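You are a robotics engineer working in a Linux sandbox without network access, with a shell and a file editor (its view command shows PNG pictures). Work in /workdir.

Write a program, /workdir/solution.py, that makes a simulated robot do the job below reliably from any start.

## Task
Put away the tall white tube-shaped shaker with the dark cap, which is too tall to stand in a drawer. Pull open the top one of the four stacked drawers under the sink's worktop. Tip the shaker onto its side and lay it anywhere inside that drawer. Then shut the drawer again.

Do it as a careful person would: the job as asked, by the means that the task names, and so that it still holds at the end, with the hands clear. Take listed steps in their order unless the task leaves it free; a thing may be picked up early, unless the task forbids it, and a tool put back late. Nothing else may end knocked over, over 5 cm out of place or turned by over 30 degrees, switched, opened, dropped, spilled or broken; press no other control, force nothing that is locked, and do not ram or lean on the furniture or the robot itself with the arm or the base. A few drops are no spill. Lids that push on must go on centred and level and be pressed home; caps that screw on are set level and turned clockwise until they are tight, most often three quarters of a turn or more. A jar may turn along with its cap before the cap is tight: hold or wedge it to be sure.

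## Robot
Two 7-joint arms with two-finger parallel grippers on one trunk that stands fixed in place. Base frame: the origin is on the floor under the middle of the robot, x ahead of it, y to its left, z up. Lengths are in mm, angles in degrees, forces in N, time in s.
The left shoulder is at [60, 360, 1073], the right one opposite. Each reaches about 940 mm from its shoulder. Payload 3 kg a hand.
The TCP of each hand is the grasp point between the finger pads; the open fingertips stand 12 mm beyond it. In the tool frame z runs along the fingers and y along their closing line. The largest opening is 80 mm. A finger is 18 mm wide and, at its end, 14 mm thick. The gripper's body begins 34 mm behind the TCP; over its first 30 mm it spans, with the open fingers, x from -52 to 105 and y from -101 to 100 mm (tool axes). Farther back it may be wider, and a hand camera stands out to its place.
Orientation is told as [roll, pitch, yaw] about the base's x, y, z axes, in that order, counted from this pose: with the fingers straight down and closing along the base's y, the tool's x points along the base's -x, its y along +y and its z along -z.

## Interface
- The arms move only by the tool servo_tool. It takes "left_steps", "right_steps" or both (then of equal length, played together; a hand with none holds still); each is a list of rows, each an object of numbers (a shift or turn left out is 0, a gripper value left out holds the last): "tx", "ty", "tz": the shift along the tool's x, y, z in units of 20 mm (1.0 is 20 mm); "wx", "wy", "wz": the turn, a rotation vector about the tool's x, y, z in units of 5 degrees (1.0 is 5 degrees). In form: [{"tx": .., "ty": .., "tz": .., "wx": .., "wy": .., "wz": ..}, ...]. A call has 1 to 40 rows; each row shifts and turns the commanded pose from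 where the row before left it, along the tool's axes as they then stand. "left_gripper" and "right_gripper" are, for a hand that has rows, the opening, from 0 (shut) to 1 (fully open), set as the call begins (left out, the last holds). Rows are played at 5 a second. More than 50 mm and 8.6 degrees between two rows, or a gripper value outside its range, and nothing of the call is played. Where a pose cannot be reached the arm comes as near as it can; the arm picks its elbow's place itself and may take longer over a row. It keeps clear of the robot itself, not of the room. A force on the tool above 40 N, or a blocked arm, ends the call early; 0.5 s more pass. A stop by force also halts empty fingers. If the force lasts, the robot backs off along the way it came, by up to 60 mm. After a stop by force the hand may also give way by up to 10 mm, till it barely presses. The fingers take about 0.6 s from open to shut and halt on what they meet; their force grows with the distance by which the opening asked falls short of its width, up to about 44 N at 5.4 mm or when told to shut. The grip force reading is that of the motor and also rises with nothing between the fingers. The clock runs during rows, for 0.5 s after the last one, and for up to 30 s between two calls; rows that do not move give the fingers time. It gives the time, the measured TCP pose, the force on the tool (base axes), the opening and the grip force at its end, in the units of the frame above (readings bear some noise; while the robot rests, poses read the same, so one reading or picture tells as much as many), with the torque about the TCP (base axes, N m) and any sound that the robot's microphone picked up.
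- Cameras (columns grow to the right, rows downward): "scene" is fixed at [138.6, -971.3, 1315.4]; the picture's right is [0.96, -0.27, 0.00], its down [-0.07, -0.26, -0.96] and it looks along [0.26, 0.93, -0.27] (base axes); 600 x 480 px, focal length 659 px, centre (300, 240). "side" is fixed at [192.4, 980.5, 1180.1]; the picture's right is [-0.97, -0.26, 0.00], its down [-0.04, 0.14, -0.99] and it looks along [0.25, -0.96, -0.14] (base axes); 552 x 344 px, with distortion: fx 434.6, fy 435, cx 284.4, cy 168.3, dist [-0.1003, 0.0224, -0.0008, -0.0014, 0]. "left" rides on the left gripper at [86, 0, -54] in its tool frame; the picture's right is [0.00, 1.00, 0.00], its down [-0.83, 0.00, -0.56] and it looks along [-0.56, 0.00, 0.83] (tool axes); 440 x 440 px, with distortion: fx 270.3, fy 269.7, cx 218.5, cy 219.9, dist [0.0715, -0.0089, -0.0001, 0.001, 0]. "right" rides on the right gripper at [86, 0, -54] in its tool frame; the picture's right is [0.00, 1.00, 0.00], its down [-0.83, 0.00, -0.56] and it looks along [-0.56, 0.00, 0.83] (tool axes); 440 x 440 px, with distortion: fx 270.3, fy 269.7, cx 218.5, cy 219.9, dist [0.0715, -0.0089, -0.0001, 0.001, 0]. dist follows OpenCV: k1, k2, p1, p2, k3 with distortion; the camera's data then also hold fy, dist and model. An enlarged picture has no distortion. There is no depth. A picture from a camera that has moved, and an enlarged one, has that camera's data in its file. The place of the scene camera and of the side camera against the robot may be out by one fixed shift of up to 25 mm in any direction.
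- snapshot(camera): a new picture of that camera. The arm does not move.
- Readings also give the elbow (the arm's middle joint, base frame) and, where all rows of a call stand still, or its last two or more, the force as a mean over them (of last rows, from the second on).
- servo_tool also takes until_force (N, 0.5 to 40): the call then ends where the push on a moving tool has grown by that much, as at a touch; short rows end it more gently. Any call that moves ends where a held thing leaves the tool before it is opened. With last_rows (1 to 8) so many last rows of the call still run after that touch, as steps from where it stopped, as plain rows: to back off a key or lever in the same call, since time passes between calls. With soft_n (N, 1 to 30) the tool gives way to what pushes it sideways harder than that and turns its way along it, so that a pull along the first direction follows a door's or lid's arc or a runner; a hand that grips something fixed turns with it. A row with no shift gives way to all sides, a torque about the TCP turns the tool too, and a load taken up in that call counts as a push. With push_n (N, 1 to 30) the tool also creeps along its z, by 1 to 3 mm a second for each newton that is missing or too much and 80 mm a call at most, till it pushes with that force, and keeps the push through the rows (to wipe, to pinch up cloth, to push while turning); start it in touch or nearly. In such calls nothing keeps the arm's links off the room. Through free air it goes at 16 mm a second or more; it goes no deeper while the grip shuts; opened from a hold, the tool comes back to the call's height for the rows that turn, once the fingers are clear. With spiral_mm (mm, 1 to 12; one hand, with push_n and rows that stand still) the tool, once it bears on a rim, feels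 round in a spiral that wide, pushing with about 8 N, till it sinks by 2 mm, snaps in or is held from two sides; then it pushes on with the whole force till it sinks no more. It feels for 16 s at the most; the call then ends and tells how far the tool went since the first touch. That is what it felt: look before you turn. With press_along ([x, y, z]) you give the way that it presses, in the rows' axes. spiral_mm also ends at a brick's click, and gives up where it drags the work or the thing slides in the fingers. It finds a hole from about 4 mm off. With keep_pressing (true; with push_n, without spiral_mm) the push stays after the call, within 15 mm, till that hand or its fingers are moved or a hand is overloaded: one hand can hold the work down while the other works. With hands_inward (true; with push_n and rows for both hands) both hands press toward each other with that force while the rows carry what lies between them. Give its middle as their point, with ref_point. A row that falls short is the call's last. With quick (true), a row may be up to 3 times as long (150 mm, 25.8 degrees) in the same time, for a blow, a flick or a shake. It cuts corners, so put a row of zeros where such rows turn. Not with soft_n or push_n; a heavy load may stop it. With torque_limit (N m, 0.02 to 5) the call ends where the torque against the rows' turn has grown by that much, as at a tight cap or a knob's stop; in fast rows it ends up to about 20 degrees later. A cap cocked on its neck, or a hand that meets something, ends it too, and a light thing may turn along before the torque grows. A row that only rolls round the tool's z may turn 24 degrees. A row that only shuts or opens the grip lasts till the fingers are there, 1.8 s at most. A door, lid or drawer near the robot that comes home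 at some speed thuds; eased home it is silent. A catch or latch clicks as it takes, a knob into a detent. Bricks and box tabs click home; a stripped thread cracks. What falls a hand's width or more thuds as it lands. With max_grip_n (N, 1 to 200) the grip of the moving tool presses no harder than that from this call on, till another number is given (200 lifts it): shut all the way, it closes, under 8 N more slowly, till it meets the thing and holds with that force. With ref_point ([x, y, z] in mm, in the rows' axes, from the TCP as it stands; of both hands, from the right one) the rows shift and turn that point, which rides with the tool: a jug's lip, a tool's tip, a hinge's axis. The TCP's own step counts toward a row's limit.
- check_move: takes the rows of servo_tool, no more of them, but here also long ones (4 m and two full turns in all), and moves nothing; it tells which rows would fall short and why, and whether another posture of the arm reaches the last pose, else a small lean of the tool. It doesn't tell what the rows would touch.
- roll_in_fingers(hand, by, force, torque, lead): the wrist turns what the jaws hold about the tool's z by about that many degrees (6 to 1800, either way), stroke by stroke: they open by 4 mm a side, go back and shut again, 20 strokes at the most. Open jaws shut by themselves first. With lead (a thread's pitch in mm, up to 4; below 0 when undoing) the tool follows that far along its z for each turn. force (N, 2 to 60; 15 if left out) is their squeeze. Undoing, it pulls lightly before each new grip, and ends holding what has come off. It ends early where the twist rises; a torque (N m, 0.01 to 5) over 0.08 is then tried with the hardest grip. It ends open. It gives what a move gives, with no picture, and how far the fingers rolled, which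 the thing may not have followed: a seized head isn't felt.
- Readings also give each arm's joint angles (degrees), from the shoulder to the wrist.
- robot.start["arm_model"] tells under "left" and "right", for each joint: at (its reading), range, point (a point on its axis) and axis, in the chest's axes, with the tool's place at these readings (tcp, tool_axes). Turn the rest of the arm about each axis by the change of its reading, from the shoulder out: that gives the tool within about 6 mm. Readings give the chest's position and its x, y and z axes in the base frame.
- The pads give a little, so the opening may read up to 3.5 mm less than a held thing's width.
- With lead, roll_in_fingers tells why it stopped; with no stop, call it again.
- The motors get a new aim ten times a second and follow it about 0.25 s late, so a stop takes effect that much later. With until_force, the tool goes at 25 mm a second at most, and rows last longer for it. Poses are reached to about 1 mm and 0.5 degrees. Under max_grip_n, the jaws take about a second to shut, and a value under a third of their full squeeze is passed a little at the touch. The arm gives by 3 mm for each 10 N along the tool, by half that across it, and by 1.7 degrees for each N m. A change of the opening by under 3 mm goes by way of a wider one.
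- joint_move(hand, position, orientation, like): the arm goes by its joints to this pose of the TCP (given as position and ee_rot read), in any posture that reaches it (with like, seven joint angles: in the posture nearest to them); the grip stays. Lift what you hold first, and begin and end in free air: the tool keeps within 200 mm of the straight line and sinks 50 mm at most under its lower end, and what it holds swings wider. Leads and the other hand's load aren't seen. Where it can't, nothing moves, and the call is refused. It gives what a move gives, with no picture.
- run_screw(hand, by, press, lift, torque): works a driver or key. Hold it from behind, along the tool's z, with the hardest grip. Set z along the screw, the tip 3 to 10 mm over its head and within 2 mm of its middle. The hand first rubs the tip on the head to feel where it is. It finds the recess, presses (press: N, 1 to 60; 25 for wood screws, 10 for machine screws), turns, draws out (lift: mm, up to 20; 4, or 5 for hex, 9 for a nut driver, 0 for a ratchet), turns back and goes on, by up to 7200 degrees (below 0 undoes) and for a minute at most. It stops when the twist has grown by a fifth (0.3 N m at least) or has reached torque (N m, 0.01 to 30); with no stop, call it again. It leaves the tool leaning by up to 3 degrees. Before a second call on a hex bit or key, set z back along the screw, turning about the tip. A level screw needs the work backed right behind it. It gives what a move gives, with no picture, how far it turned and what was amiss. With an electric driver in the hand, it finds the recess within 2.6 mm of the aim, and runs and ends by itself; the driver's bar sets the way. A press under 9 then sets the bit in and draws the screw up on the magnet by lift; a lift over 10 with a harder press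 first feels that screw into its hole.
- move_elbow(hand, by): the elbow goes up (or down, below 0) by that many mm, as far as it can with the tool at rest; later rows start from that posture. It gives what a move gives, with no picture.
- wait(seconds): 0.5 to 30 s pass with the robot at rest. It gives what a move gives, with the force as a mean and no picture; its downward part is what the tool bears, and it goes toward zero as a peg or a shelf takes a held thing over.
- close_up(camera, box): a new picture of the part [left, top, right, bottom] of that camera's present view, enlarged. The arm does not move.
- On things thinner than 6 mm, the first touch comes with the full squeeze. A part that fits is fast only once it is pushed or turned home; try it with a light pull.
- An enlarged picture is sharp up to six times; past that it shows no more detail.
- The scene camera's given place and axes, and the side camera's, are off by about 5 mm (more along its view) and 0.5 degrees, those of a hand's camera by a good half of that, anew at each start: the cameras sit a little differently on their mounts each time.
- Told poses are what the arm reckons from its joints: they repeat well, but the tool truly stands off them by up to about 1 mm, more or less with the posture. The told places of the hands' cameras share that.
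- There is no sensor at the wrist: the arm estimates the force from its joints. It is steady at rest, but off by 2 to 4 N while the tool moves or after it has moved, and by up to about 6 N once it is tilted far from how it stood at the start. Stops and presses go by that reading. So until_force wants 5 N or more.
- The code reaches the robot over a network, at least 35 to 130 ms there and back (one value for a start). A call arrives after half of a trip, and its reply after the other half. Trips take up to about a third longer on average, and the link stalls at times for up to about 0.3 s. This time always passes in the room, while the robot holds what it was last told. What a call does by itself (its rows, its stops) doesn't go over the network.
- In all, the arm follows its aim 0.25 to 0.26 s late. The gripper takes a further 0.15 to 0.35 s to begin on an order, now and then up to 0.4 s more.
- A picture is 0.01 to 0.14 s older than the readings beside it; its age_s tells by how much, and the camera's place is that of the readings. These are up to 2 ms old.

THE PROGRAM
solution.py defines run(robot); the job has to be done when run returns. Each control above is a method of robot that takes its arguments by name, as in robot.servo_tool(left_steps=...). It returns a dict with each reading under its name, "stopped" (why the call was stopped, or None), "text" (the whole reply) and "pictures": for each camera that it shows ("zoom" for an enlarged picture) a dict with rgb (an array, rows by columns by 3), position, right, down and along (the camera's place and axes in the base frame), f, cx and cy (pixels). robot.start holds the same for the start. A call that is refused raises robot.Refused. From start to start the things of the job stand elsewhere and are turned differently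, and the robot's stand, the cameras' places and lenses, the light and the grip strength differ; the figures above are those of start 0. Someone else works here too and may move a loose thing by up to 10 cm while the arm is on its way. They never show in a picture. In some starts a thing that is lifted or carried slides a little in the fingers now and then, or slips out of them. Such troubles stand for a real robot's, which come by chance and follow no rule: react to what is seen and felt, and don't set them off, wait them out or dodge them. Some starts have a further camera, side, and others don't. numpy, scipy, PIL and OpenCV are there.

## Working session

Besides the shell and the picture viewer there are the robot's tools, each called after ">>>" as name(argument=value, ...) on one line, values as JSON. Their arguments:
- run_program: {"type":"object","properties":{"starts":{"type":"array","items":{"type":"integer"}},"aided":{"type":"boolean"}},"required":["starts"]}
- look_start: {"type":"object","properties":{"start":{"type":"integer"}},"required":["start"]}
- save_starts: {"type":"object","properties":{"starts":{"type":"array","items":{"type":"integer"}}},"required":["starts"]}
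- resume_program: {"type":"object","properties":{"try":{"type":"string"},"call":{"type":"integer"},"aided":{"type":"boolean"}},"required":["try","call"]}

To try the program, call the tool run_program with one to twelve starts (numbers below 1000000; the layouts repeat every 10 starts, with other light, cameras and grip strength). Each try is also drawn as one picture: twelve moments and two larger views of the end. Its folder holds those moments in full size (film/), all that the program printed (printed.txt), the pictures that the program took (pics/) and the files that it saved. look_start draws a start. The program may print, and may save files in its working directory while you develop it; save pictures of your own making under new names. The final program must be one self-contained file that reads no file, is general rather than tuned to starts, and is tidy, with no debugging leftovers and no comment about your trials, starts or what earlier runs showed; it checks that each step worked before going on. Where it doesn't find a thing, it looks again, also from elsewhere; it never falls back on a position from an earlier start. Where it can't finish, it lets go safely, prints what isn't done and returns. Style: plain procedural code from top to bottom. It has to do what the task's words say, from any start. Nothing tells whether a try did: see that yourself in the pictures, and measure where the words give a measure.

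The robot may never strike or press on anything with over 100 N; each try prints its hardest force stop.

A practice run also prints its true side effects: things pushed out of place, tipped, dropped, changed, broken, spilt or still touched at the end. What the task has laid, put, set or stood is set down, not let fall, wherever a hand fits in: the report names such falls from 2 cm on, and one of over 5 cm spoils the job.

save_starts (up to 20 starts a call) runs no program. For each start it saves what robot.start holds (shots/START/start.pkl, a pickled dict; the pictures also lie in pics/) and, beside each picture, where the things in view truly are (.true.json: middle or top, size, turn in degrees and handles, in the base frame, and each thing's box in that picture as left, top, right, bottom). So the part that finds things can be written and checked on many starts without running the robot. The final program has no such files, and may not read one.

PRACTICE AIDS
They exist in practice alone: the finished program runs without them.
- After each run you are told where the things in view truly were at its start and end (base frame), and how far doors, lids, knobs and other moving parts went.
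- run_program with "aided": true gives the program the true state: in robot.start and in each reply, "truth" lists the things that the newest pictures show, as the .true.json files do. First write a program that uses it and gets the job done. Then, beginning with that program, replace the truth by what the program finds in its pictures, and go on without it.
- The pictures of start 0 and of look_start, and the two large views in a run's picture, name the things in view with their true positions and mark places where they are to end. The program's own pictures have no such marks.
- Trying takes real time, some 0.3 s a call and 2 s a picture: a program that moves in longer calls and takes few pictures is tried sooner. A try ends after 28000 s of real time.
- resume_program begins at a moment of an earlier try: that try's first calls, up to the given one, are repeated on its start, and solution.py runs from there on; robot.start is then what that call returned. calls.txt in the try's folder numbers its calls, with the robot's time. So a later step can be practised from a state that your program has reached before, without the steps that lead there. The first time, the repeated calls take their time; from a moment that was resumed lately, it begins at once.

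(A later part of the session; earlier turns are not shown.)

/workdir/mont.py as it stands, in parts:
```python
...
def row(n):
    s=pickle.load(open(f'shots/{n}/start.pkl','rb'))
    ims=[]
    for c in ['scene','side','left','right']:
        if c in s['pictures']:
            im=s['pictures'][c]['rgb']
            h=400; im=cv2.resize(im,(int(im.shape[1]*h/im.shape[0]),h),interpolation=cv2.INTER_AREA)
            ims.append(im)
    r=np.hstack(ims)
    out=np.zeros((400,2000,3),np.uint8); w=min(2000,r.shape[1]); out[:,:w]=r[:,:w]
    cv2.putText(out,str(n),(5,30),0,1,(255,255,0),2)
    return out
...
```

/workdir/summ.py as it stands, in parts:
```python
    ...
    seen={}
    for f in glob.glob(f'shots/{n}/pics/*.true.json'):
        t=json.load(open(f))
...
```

View /workdir/v/a.png

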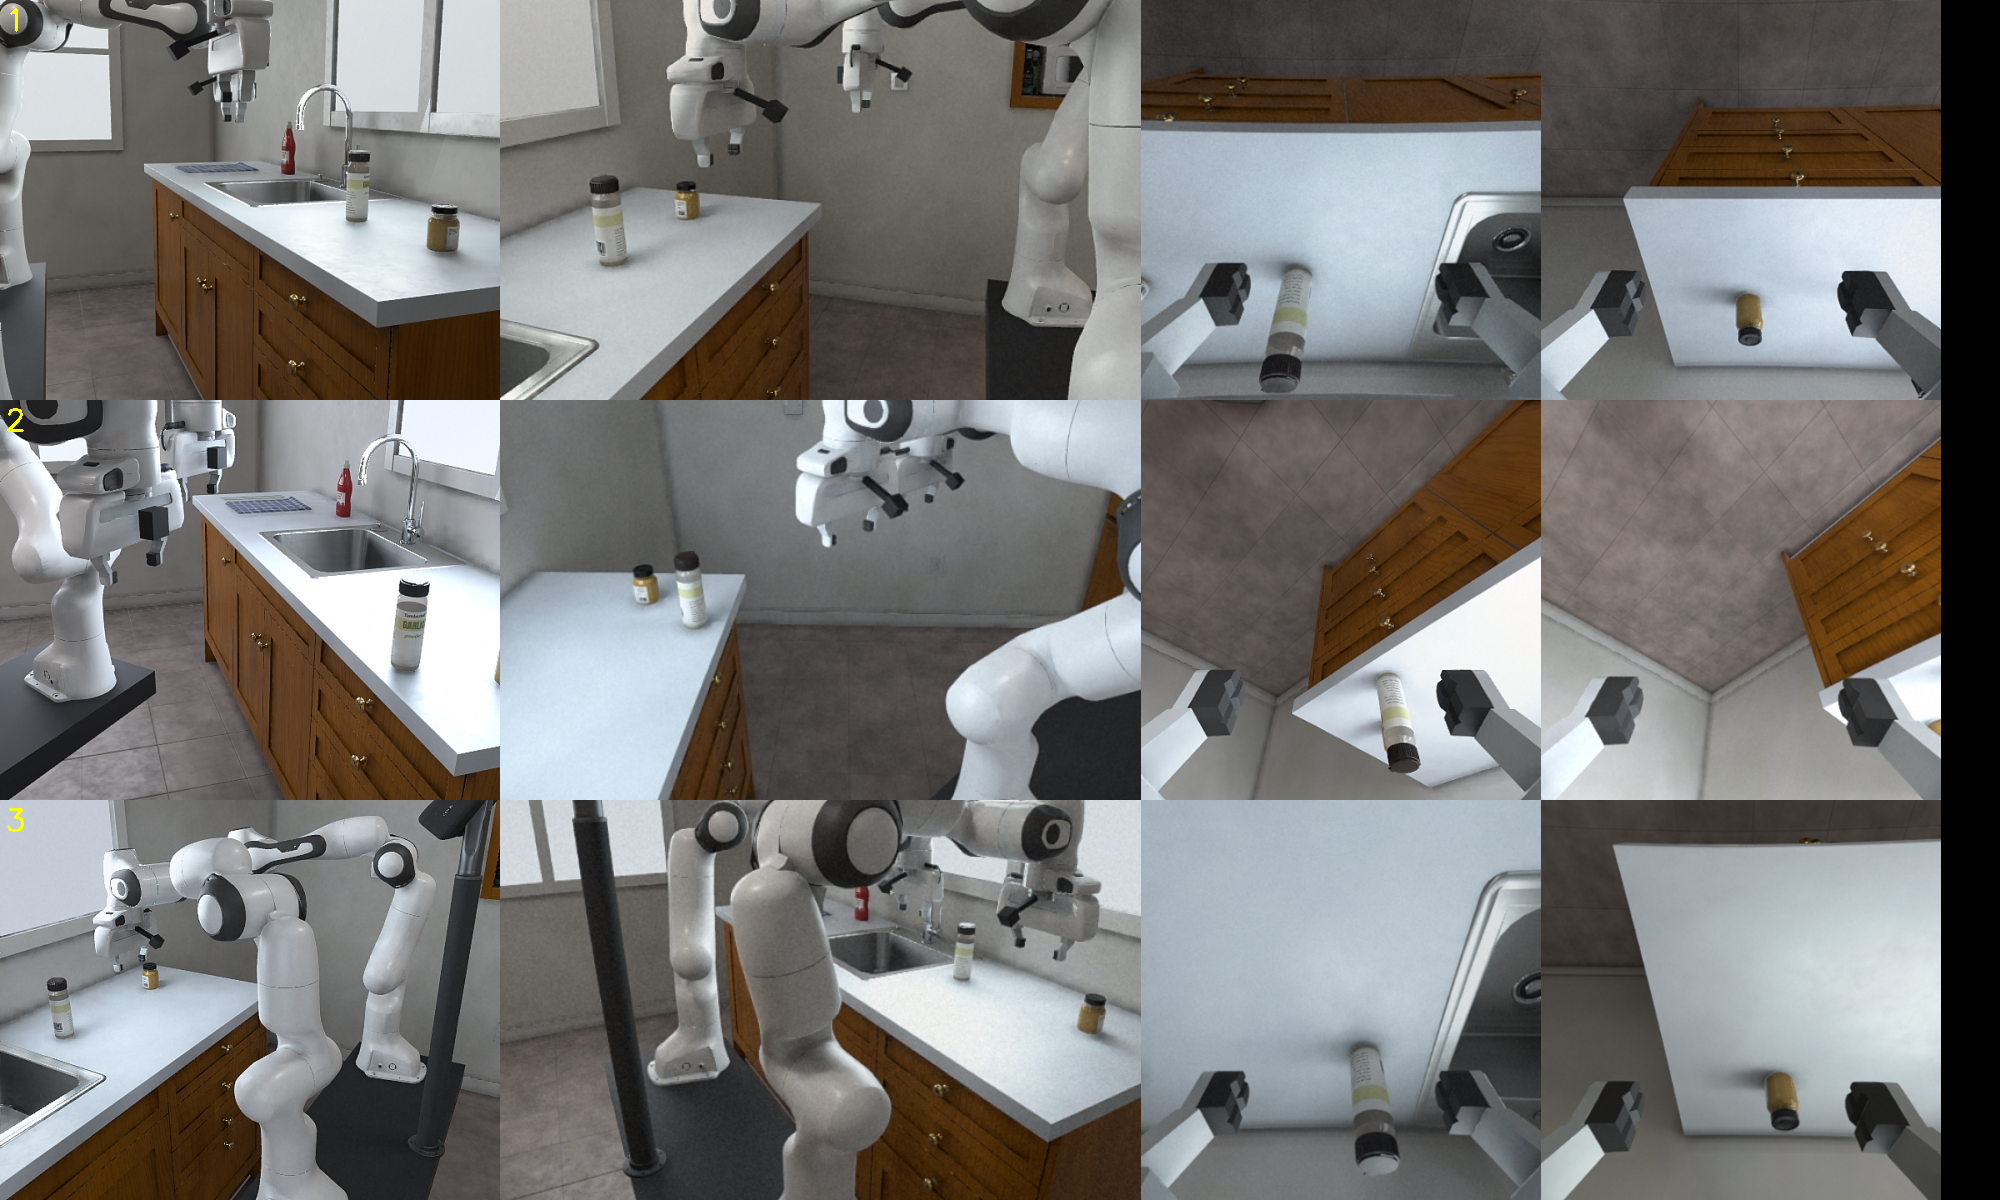

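View /workdir/v/b.png

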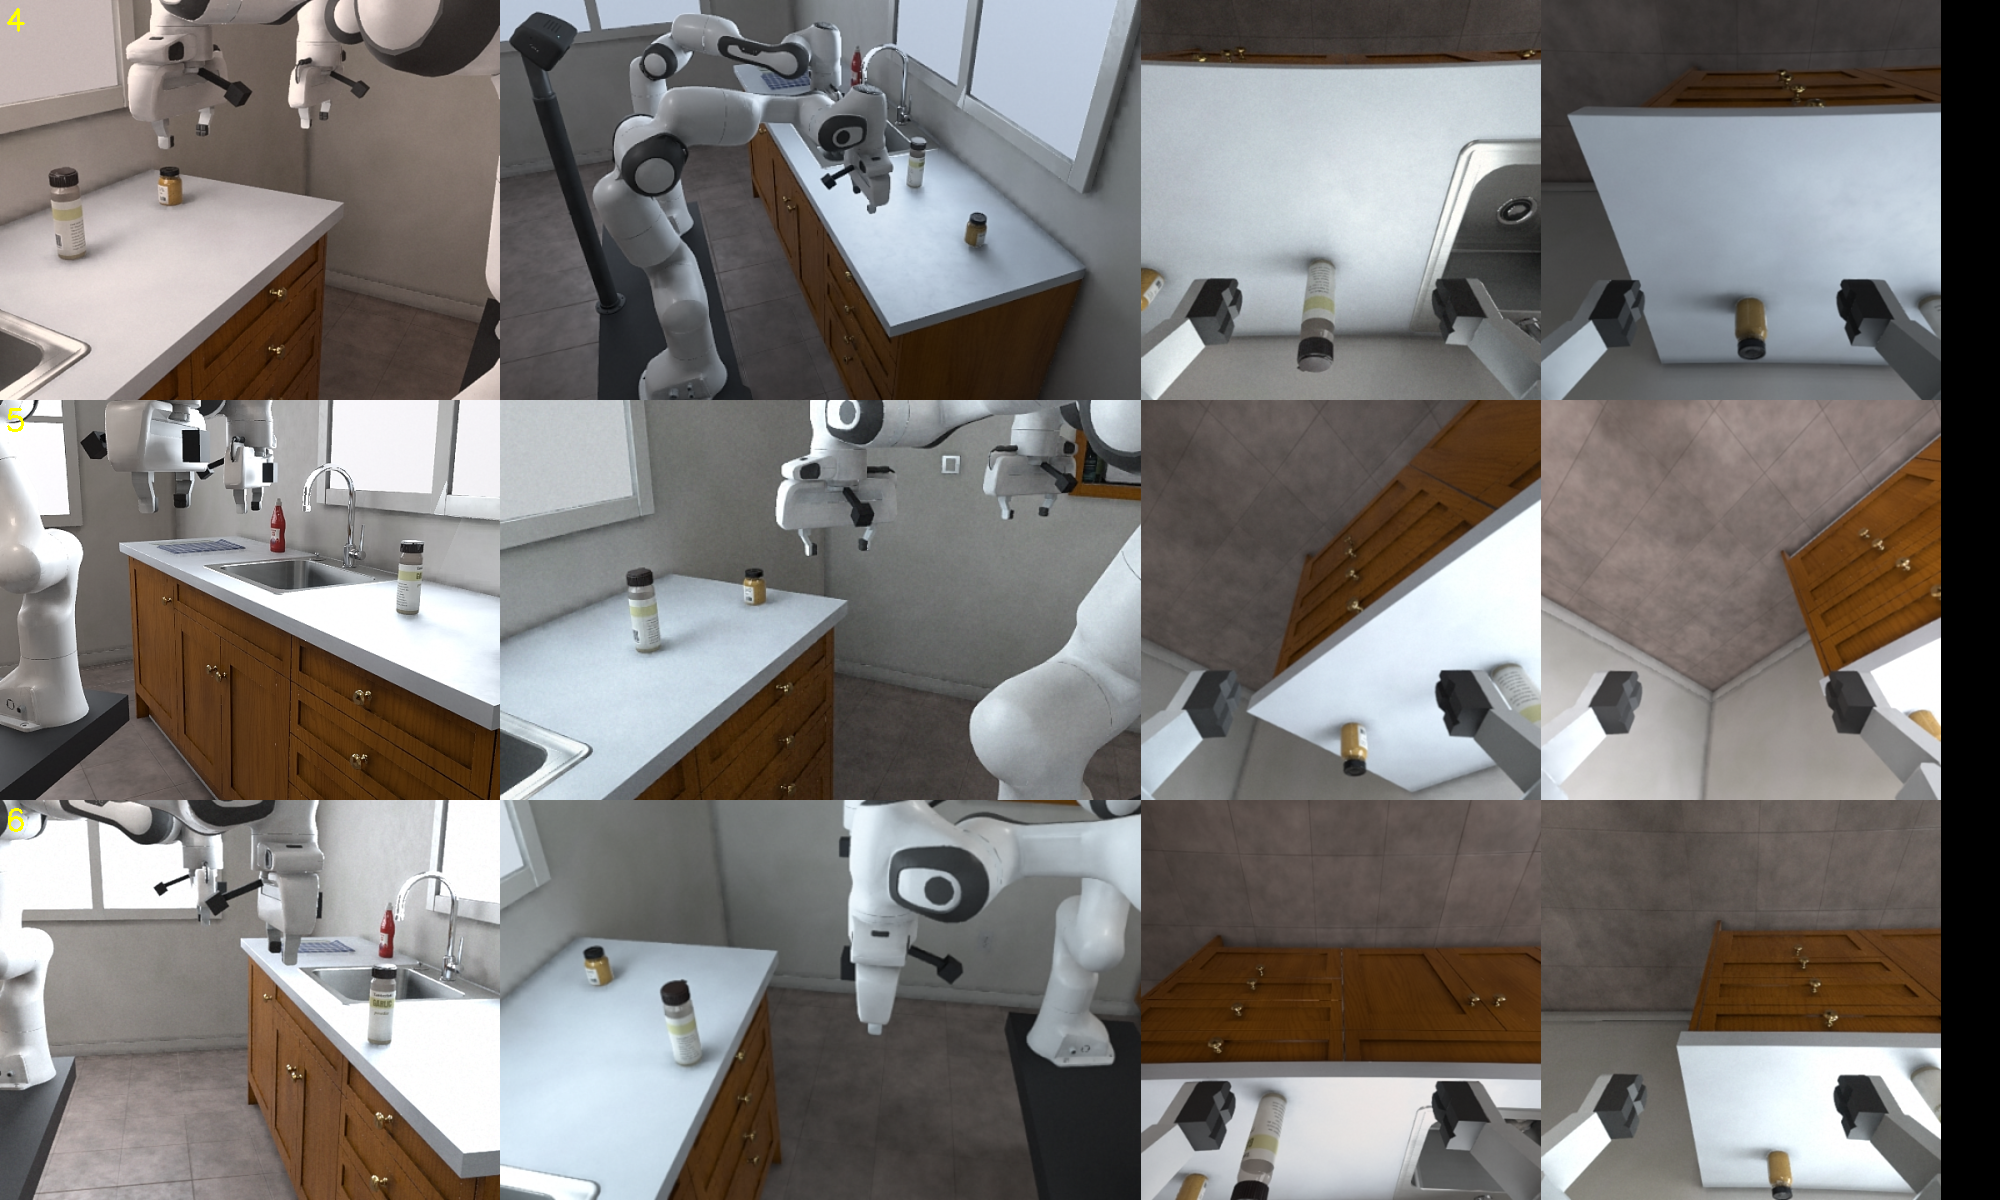

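View /workdir/v/c.png

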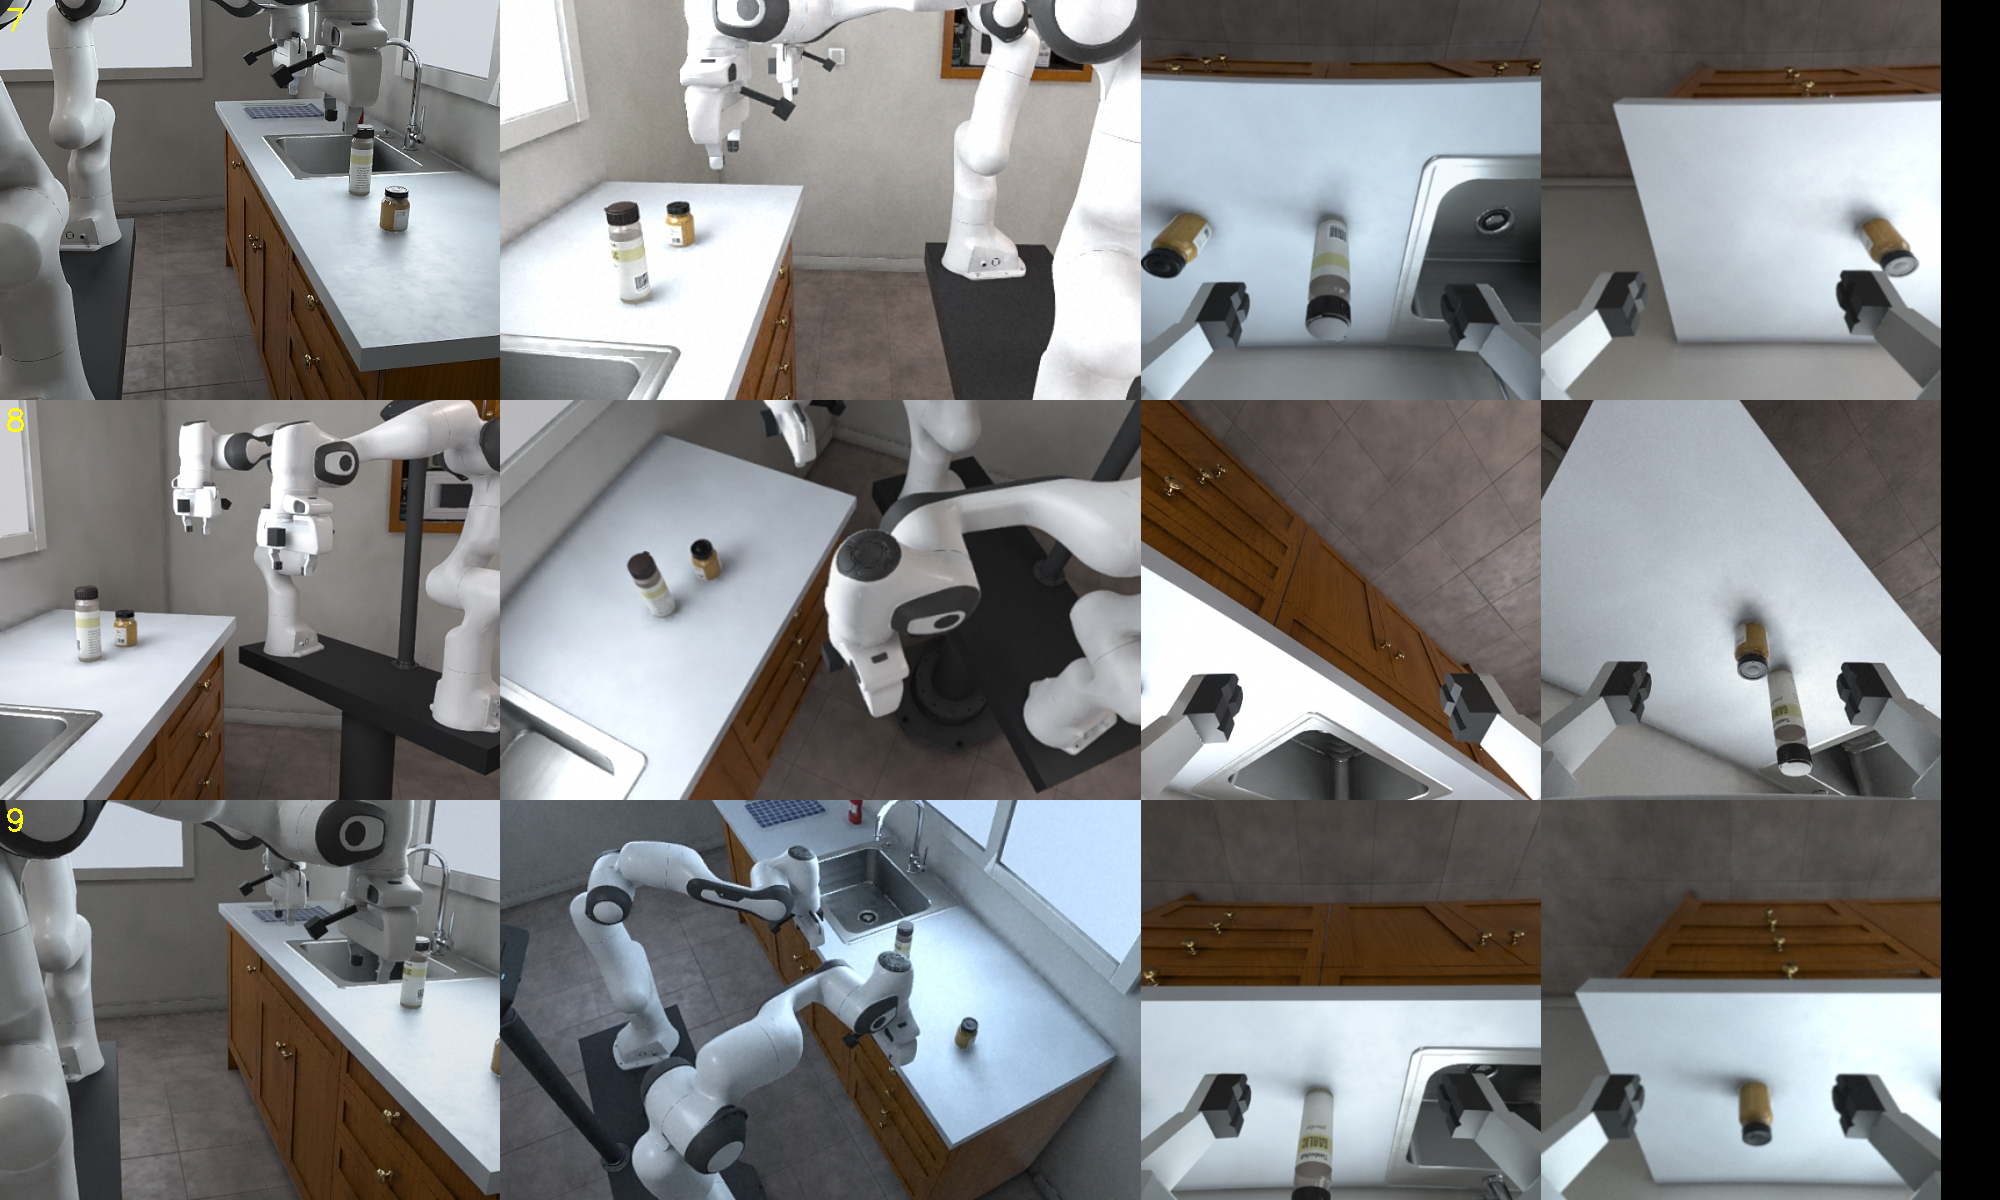

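```bash
cd /workdir; cat > solution.py <<'E'
import numpy as np
def run(robot):
    for cam,box in [('scene',[370,335,460,407]),('scene',[300,50,470,200]),('scene',[400,170,500,300]),('side',[190,0,340,125]),('right',[260,100,350,190])]:
        r=robot.close_up(camera=cam,box=box)
        print({k:(v.shape if k=='rgb' else v) for k,v in r['pictures']['zoom'].items()})
    print(r.keys()); print(r['text'])
    r=robot.check_move(right_steps=[{'wy':9},{'tz':30}])
    print(r)
    r=robot.servo_tool(right_steps=[{'tz':-1}])
    print(r.keys(), r['pictures'].keys()); print(r['text'])
    print([m for m in dir(robot)])
E
```

```text
(no output)
```

>>> run_program(starts=[0], aided=true)

```text
start 0: the program ran to its end; ended at 1 s after 7 calls; force stops 0; side effects: none; picture: runs/002_start0/film.png
truly, at the start (base frame, mm): top sink unit drawer middle [825.0, -29.0, 778.0], slid to 0.0 (shut 0.0, open 475.0); garlic powder shaker middle [731.0, 117.0, 994.0], turned 116.0 degrees; garlic shaker flip lid middle [732.0, 118.0, 1084.0], turned to -0.0 degrees (shut 0.0, open 135.0); garlic shaker cap middle [731.0, 117.0, 1071.0], turned 116.0 degrees; lid middle [800.0, -43.0, 993.0], turned 90.0 degrees; mustard jar middle [800.0, -43.0, 953.0], turned 90.0 degrees
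truly, at the end (base frame, mm): top sink unit drawer middle [825.0, -29.0, 778.0], slid to 0.0 (shut 0.0, open 475.0); garlic powder shaker middle [731.0, 117.0, 994.0], turned 116.0 degrees; garlic shaker flip lid middle [732.0, 118.0, 1084.0], turned to -0.0 degrees (shut 0.0, open 135.0); garlic shaker cap middle [731.0, 117.0, 1071.0], turned 116.0 degrees; lid middle [800.0, -43.0, 993.0], turned 90.0 degrees; mustard jar middle [800.0, -43.0, 953.0], turned 90.0 degrees
truly, parts that move: top sink unit drawer slides from 0 (shut) to 475 (open) mm: 0 at the start, 0 to 0 on the way, 0 at the end; garlic shaker flip lid turns from 0 (shut) to 135 (open) degrees: -0 at the start, -0 to -0 on the way, -0 at the end
0], 'now': 0.0, 'shut_open': [0.0, 475.0]}, {'name': 'garlic powder shaker', 'centre': [731.0, 117.0, 994.0], 'size': [54.0, 54.0, 168.0], 'yaw': 116.0, 'tilt': 0, 'foot_top_z': [910.0, 1078.0]}, {'name': 'garlic shaker flip lid', 'centre': [732.0, 118.0, 1084.0], 'handles': [[754.0, 128.0, 1084.0]], 'moves': 'turns', 'axis': [0.43, -0.9, 0.0], 'pivot': [709.0, 107.0, 1083.0], 'now': -0.0, 'shut_open': [0.0, 135.0]}, {'name': 'garlic shaker cap', 'centre': [731.0, 117.0, 1071.0], 'size': [52.0, 52.0, 22.0], 'yaw': 116.0, 'tilt': 0, 'foot_top_z': [1060.0, 1082.0]}, {'name': 'lid', 'centre': [800.0, -43.0, 993.0], 'size': [51.0, 51.0, 13.0], 'yaw': 90.0, 'tilt': 0, 'foot_top_z': [986.0, 999.0]}, {'name': 'mustard jar', 'centre': [800.0, -43.0, 953.0], 'size': [60.0, 60.0, 86.0], 'yaw': 90.0, 'tilt': 0, 'foot_top_z': [910.0, 996.0]}], 'pictures': {}}
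dict_keys(['stopped', 'text', 'time', 'left_position', 'left_ee_rot', 'left_ft_force', 'left_moment', 'left_finger_gap', 'left_gripper_force', 'left_joint angles', 'left_elbow', 'right_position', 'right_ee_rot', 'right_ft_force', 'right_moment', 'right_finger_gap', 'right_gripper_force', 'right_joint angles', 'right_elbow', "right joints allow a turn about the tool's z of", 'chest position', 'chest axes', 'truth', 'pictures']) dict_keys([])
time: 1.2
left_position: [462.7, 238.0, 1213.3]
left_ee_rot: [0.0, 0.0, 0.0]
left_ft_force: [0.0, 0.3, -0.7]
left_moment: [-0.05, -0.04, 0.02]
left_finger_gap: 80.1
left_gripper_force: 0.0
left_joint angles: [7.4, -25.4, 7.6, 123.4, 3.3, 81.8, 13.8]
left_elbow: [-1.8, 357.0, 1393.9]
right_position: [494.7, -176.7, 1183.8]
right_ee_rot: [0.0, 0.0, -0.1]
right_ft_force: [1.8, -0.5, 0.0]
right_moment: [0.1, 0.2, -0.02]
right_finger_gap: 80.1
right_gripper_force: 0.1
right_joint angles: [11.6, -16.5, 9.9, 119.6, 2.9, 76.7, 20.5]
right_elbow: [46.0, -348.1, 1398.8]
right joints allow a turn about the tool's z of: [100.0, -240.0]
chest position: [0.2, 0.1, 1072.8]
chest axes: [[1.0, 0.0, -0.0001], [0.0, 1.0, 0.0], [0.0001, 0.0, 1.0]]
['Refused', '__class__', '__delattr__', '__dict__', '__dir__', '__doc__', '__eq__', '__firstlineno__', '__format__', '__ge__', '__getattr__', '__getattribute__', '__getstate__', '__gt__', '__hash__', '__init__', '__init_subclass__', '__le__', '__lt__', '__module__', '__ne__', '__new__', '__reduce__', '__reduce_ex__', '__repr__', '__setattr__', '__sizeof__', '__static_attributes__', '__str__', '__subclasshook__', '__weakref__', '_answer', '_n', 'start']
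```

```bash
cd /workdir; ls runs/002_start0 runs/002_start0/pics; cut -c1-700 runs/002_start0/printed.txt | head -60; cat runs/002_start0/calls.txt
```

```text
runs/002_start0:
calls.txt
film
film.png
pics
printed.txt
solution.py

runs/002_start0/pics:
000_left.json
000_left.png
000_right.json
000_right.png
000_scene.json
000_scene.png
000_side.json
000_side.png
001_zoom.json
001_zoom.png
002_zoom.json
002_zoom.png
003_zoom.json
003_zoom.png
004_zoom.json
004_zoom.png
005_zoom.json
005_zoom.png
{'position': array([ 138.6, -971.3, 1315.4]), 'right': array([ 0.9621, -0.2726,  0.    ]), 'down': array([-0.0739, -0.2609, -0.9625]), 'along': array([ 0.2624,  0.9261, -0.2711]), 'f': 4396.0, 'cx': -466.7, 'cy': -633.3, 'age_s': 0.104, 'rgb': (480, 600, 3)}
{'position': array([ 138.6, -971.3, 1315.4]), 'right': array([ 0.9621, -0.2726,  0.    ]), 'down': array([-0.0739, -0.2609, -0.9625]), 'along': array([ 0.2624,  0.9261, -0.2711]), 'f': 2110.1, 'cx': 28.0, 'cy': 608.0, 'age_s': 0.085, 'rgb': (480, 600, 3)}
{'position': array([ 138.6, -971.3, 1315.4]), 'right': array([ 0.9621, -0.2726,  0.    ]), 'down': array([-0.0739, -0.2609, -0.9625]), 'along': array([ 0.2624,  0.9261, -0.2711]), 'f': 2434.7, 'cx': -253.8, 'cy': 258.5, 'age_s': 0.099, 'rgb': (480, 600, 3)}
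{'position': array([ 192.4,  980.5, 1180.1]), 'right': array([-0.9666, -0.2562,  0.    ]), 'down': array([-0.0368,  0.1389, -0.9896]), 'along': array([ 0.2536, -0.9566, -0.1437]), 'f': 1178.1, 'cx': 329.4, 'cy': 464.0, 'age_s': 0.087, 'rgb': (347, 552, 3)}
{'position': array([ 408.6, -176.6, 1217. ]), 'right': array([0.0012, 1.    , 0.0016]), 'down': array([ 0.8267, -0.0019,  0.5627]), 'along': array([ 5.627e-01,  7.000e-04, -8.267e-01]), 'f': 1337.1, 'cx': -200.6, 'cy': 585.5, 'age_s': 0.11, 'rgb': (440, 440, 3)}
dict_keys(['stopped', 'text', '4.95 times; it has an f, cx and cy of its own', 'truth', 'pictures'])
4.95 times; it has an f, cx and cy of its own
{'stopped': None, 'text': "right hand would fall short: row 2 (row 2: the arm would meet the robot's body; short by 45.0 mm and 0.0 degrees; no clear posture reaches the last pose from here)", 'right hand would fall short': "row 2 (row 2: the arm would meet the robot's body; short by 45.0 mm and 0.0 degrees; no clear posture reaches the last pose from here)", 'truth': [{'name': 'top sink unit drawer', 'centre': [825.0, -29.0, 778.0], 'handles': [[594.0, -29.0, 796.0]], 'moves': 'slides', 'axis': [-1.0, 0.0, 0.0], 'now': 0.0, 'shut_open': [0.0, 475.0]}, {'name': 'garlic powder shaker', 'centre': [731.0, 117.0, 994.0], 'size': [54.0, 54.0, 168.0], 'yaw': 116.0, 'tilt': 0, 'foot_top_z': [910.0,
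dict_keys(['stopped', 'text', 'time', 'left_position', 'left_ee_rot', 'left_ft_force', 'left_moment', 'left_finger_gap', 'left_gripper_force', 'left_joint angles', 'left_elbow', 'right_position', 'right_ee_rot', 'right_ft_force', 'right_moment', 'right_finger_gap', 'right_gripper_force', 'right_joint angles', 'right_elbow', "right joints allow a turn about the tool's z of", 'chest position', 'chest axes', 'truth', 'pictures']) dict_keys([])
time: 1.2
left_position: [462.7, 238.0, 1213.3]
left_ee_rot: [0.0, 0.0, 0.0]
left_ft_force: [0.0, 0.3, -0.7]
left_moment: [-0.05, -0.04, 0.02]
left_finger_gap: 80.1
left_gripper_force: 0.0
left_joint angles: [7.4, -25.4, 7.6, 123.4, 3.3, 81.8, 13.8]
left_elbow: [-1.8, 357.0, 1393.9]
right_position: [494.7, -176.7, 1183.8]
right_ee_rot: [0.0, 0.0, -0.1]
right_ft_force: [1.8, -0.5, 0.0]
right_moment: [0.1, 0.2, -0.02]
right_finger_gap: 80.1
right_gripper_force: 0.1
right_joint angles: [11.6, -16.5, 9.9, 119.6, 2.9, 76.7, 20.5]
right_elbow: [46.0, -348.1, 1398.8]
right joints allow a turn about the tool's z of: [100.0, -240.0]
chest position: [0.2, 0.1, 1072.8]
chest axes: [[1.0, 0.0, -0.0001], [0.0, 1.0, 0.0], [0.0001, 0.0, 1.0]]
['Refused', '__class__', '__delattr__', '__dict__', '__dir__', '__doc__', '__eq__', '__firstlineno__', '__format__', '__ge__', '__getattr__', '__getattribute__', '__getstate__', '__gt__', '__hash__', '__init__', '__init_subclass__', '__le__', '__lt__', '__module__', '__ne__', '__new__', '__reduce__', '__reduce_ex__', '__repr__', '__setattr__', '__sizeof__', '__static_attributes__', '__str__', '__subclasshook__', '__weakref__', '_answer', '_n', 'start']
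1 0.1 s close_up
2 0.1 s close_up
3 0.2 s close_up
4 0.3 s close_up
5 0.4 s close_up
6 0.5 s check_move
7 1.2 s servo_tool
```

```bash
cd /workdir; cat > tile.py <<'E'
import sys,cv2,numpy as np
# tile.py out cols height files...
out,cols,h=sys.argv[1],int(sys.argv[2]),int(sys.argv[3])
ims=[]
for f in sys.argv[4:]:
    im=cv2.imread(f); im=cv2.resize(im,(int(im.shape[1]*h/im.shape[0]),h),interpolation=cv2.INTER_AREA if im.shape[0]>h else cv2.INTER_CUBIC)
    lab='/'.join(f.replace('runs/','').replace('pics/','').split('/')[-2:]).replace('.png','')
    cv2.putText(im,lab,(3,14),0,0.45,(0,255,255),1); ims.append(im)
rows=[np.hstack(ims[i:i+cols]) for i in range(0,len(ims),cols)]
w=max(r.shape[1] for r in rows)
cv2.imwrite(out,np.vstack([np.pad(r,((0,0),(0,w-r.shape[1]),(0,0))) for r in rows]))
E
python3 tile.py v/a.png 3 440 runs/002_start0/pics/00[1-5]_zoom.png
```

```text
(no output)
```

View /workdir/v/a.png

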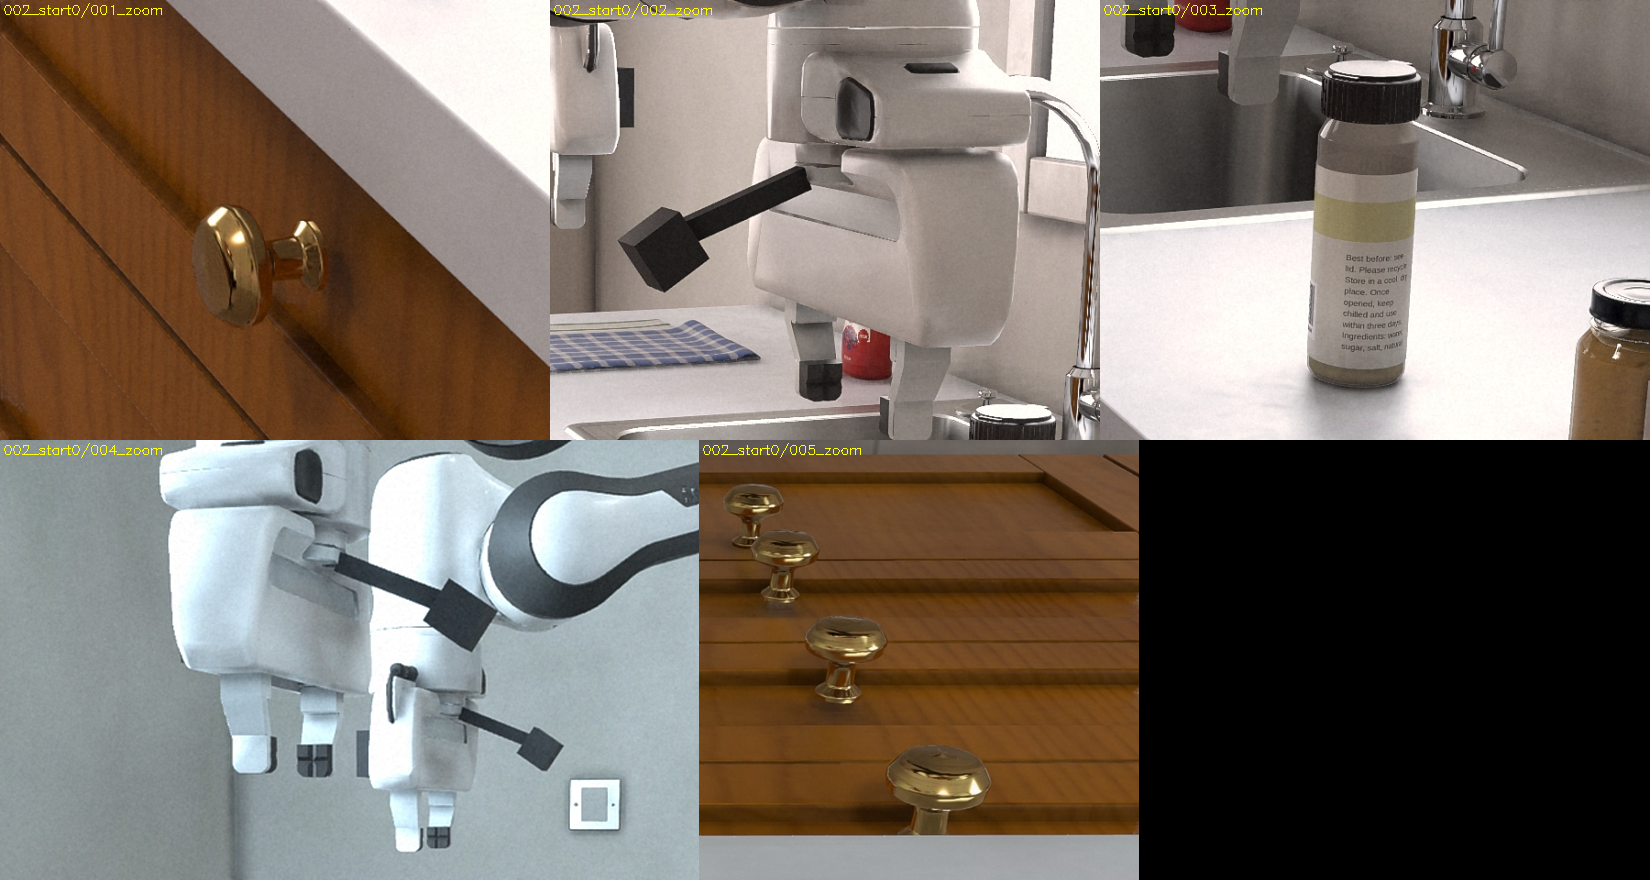

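```bash
cd /workdir; cat > geo.py <<'E'
import pickle,json,glob,numpy as np,cv2
def load(n):
    s=pickle.load(open(f'shots/{n}/start.pkl','rb'))
    T={}
    for f in glob.glob(f'shots/{n}/pics/*.true.json'):
        for o in json.load(open(f))['things']: T[o['name']]=o
    return s,T
def frame(T):
    d=T['top sink unit drawer']; u=-np.array(d['axis'],float); u/=np.linalg.norm(u)
    R=np.array([u,np.cross([0,0,1],u),[0,0,1]]).T
    o=np.array(d['handles'][0]); o[2]=0
    return R,o
def project(p,P):
    d=np.asarray(P,float)-p['position']
    z=d@p['along']; x=d@p['right']/z; y=d@p['down']/z
    k=p.get('dist')
    if k is not None:
        r2=x*x+y*y; g=1+k[0]*r2+k[1]*r2*r2
        x,y=x*g+2*k[2]*x*y+k[3]*(r2+2*x*x),y*g+k[2]*(r2+2*y*y)+2*k[3]*x*y
        z=np.where(r2>2.2,-1,z)
    uv=np.stack([p['f']*x+p['cx'],p.get('fy',p['f'])*y+p['cy']],-1)
    uv[z<=0]=-1000
    return uv
def rect(p,P):
    uv=project(p,P).astype(np.float32)
    return cv2.remap(p['rgb'],uv[...,0],uv[...,1],cv2.INTER_LINEAR)
def loadpic(f):
    j=json.load(open(f.replace('.png','.json')))
    p={k:(np.array(v) if isinstance(v,list) else v) for k,v in j.items()}
    p['rgb']=cv2.imread(f)[:,:,::-1].copy(); return p
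def grid(im,a0,a1,b0,b1,st=100):
    # columns a from a0 to a1, rows b from b0 to b1
    h,w=im.shape[:2]; im=im.copy()
    for a in range(int(np.ceil(min(a0,a1)/st))*st,int(max(a0,a1))+1,st):
        x=int(round((a-a0)/(a1-a0)*(w-1))); im[::4,x]=(0,255,0); cv2.putText(im,str(a),(x+1,10),0,0.35,(255,0,255))
    for b in range(int(np.ceil(min(b0,b1)/st))*st,int(max(b0,b1))+1,st):
        y=int(round((b-b0)/(b1-b0)*(h-1))); im[y,::4]=(0,255,0); cv2.putText(im,str(b),(1,y-1),0,0.35,(255,0,255))
    return im
E
cat > t1.py <<'E'
from geo import *
out=[]
for n,c in [(3,'right'),(3,'left'),(9,'side'),(4,'side')]:
    s,T=load(n); R,o=frame(T)
    V,U=np.meshgrid(np.linspace(1200,-400,801),np.linspace(700,-100,401))
    P=np.stack([U,V,0*U+910],-1)@R.T+o
    out.append(grid(rect(s['pictures'][c],P),1200,-400,700,-100))
cv2.imwrite('v/a.png',np.vstack([np.hstack(out[:2]),np.hstack(out[2:])])[:,:,::-1])
out=[]
for n,c in [(6,'right'),(5,'scene')]:
    s,T=load(n); R,o=frame(T)
    V,Z=np.meshgrid(np.linspace(500,-300,801),np.linspace(950,150,801))
    P=np.stack([0*V+18,V,Z],-1)@R.T+o
    out.append(grid(rect(s['pictures'][c],P),500,-300,950,150,50))
cv2.imwrite('v/b.png',np.hstack(out)[:,:,::-1])
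E
python3 t1.py
```

```text
(no output)
```

View /workdir/v/a.png

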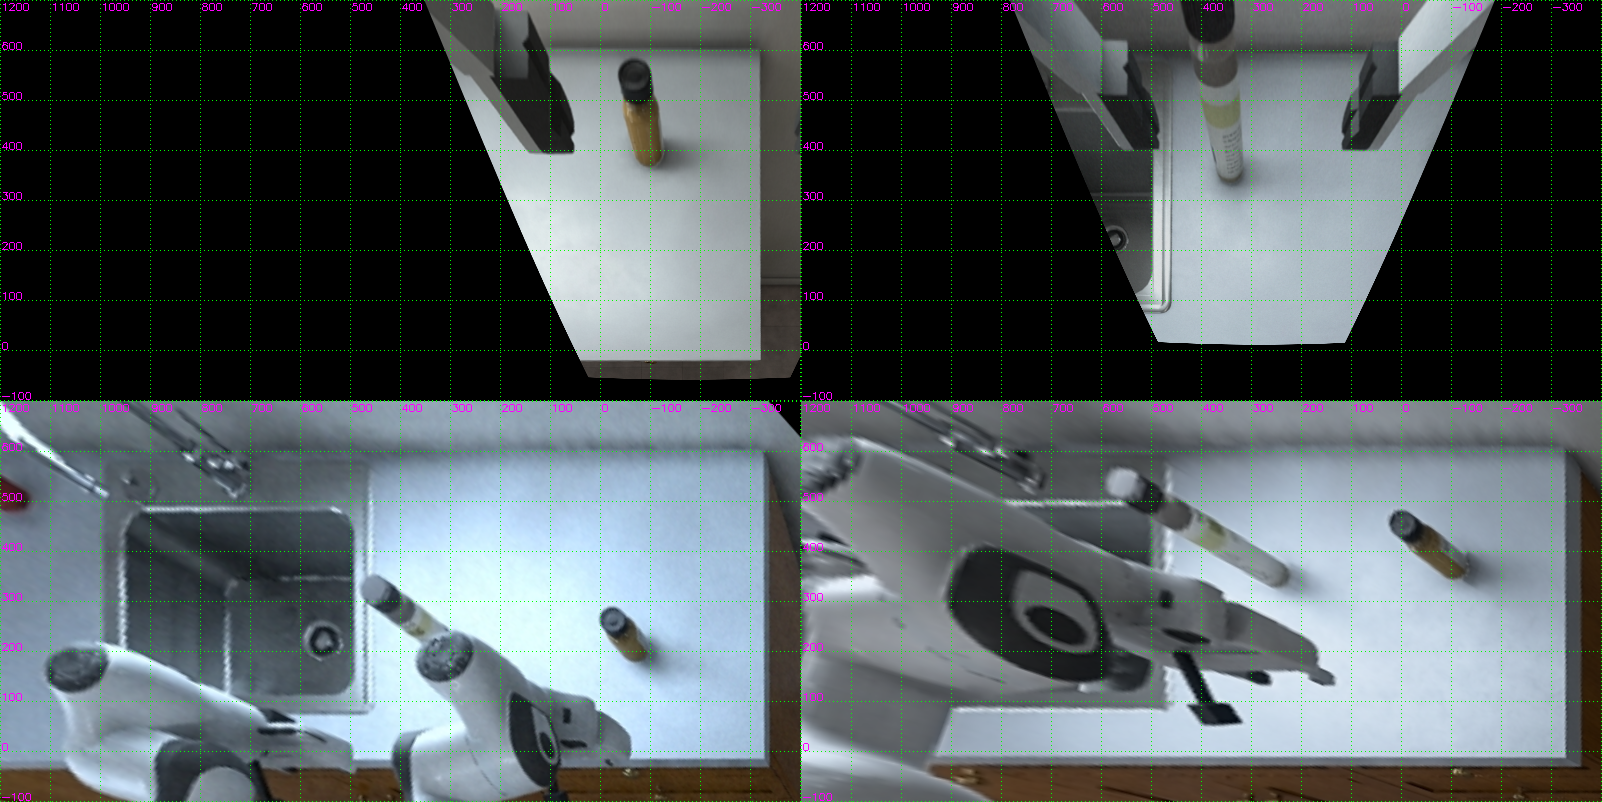

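View /workdir/v/b.png

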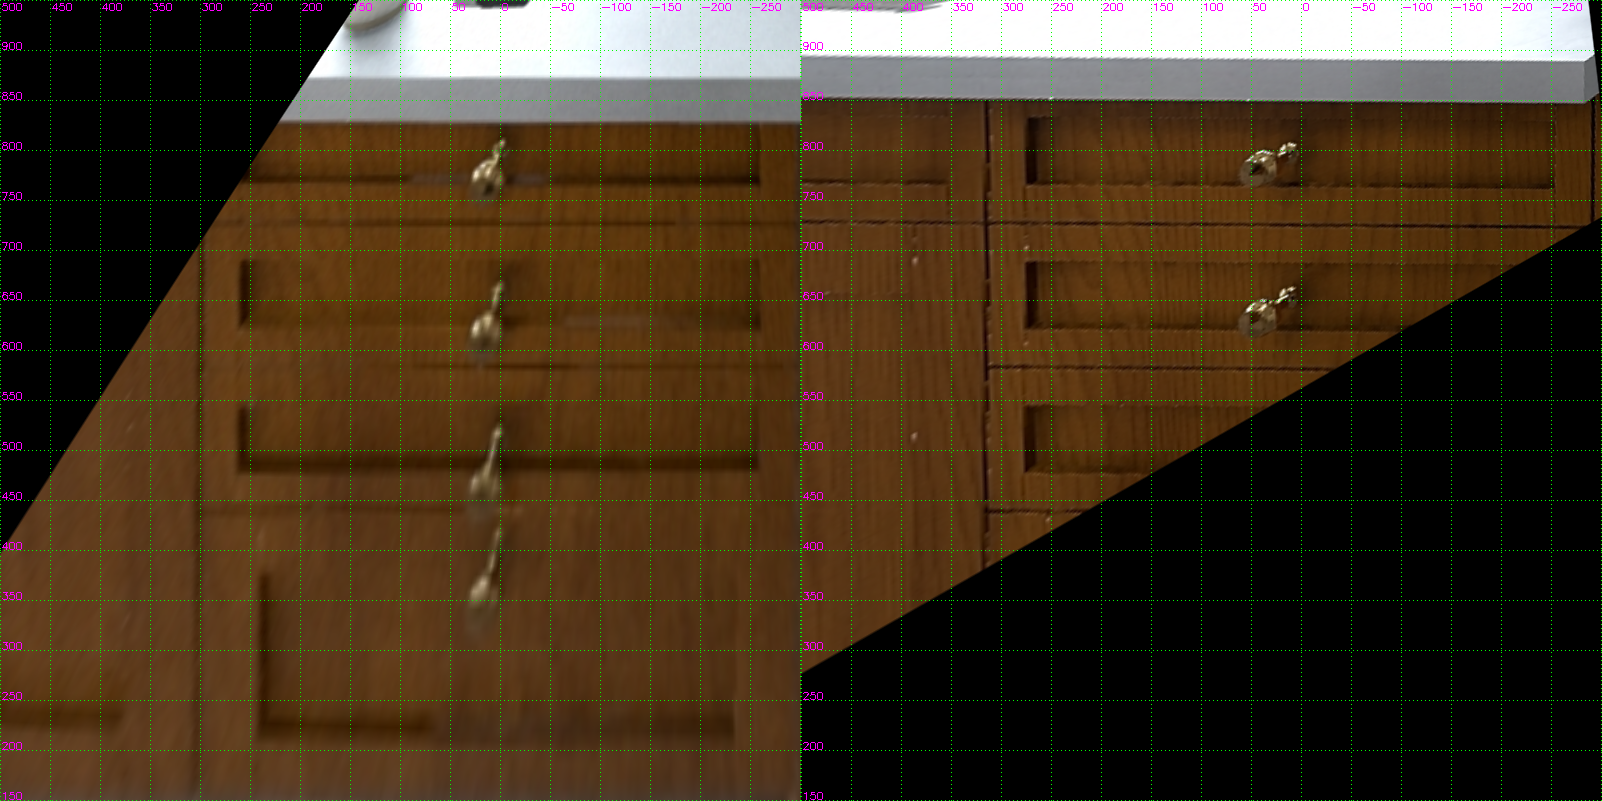

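```bash
cd /workdir; cat > t1.py <<'E'
from geo import *
out=[]
for n,c in [(8,'scene'),(8,'side'),(3,'scene'),(9,'side'),(4,'side'),(7,'side')]:
    s,T=load(n); R,o=frame(T)
    Y,X=np.meshgrid(np.linspace(700,-700,701),np.linspace(400,-400,401))
    P=np.stack([X,Y,0*X+740],-1)
    im=rect(s['pictures'][c],P); im=(255*(im/255.)**0.6).astype(np.uint8)
    out.append(grid(im,700,-700,400,-400))
cv2.imwrite('v/a.png',np.vstack([np.hstack(out[:2]),np.hstack(out[2:4]),np.hstack(out[4:])])[:,:,::-1])
E
python3 t1.py
```

```text
(no output)
```

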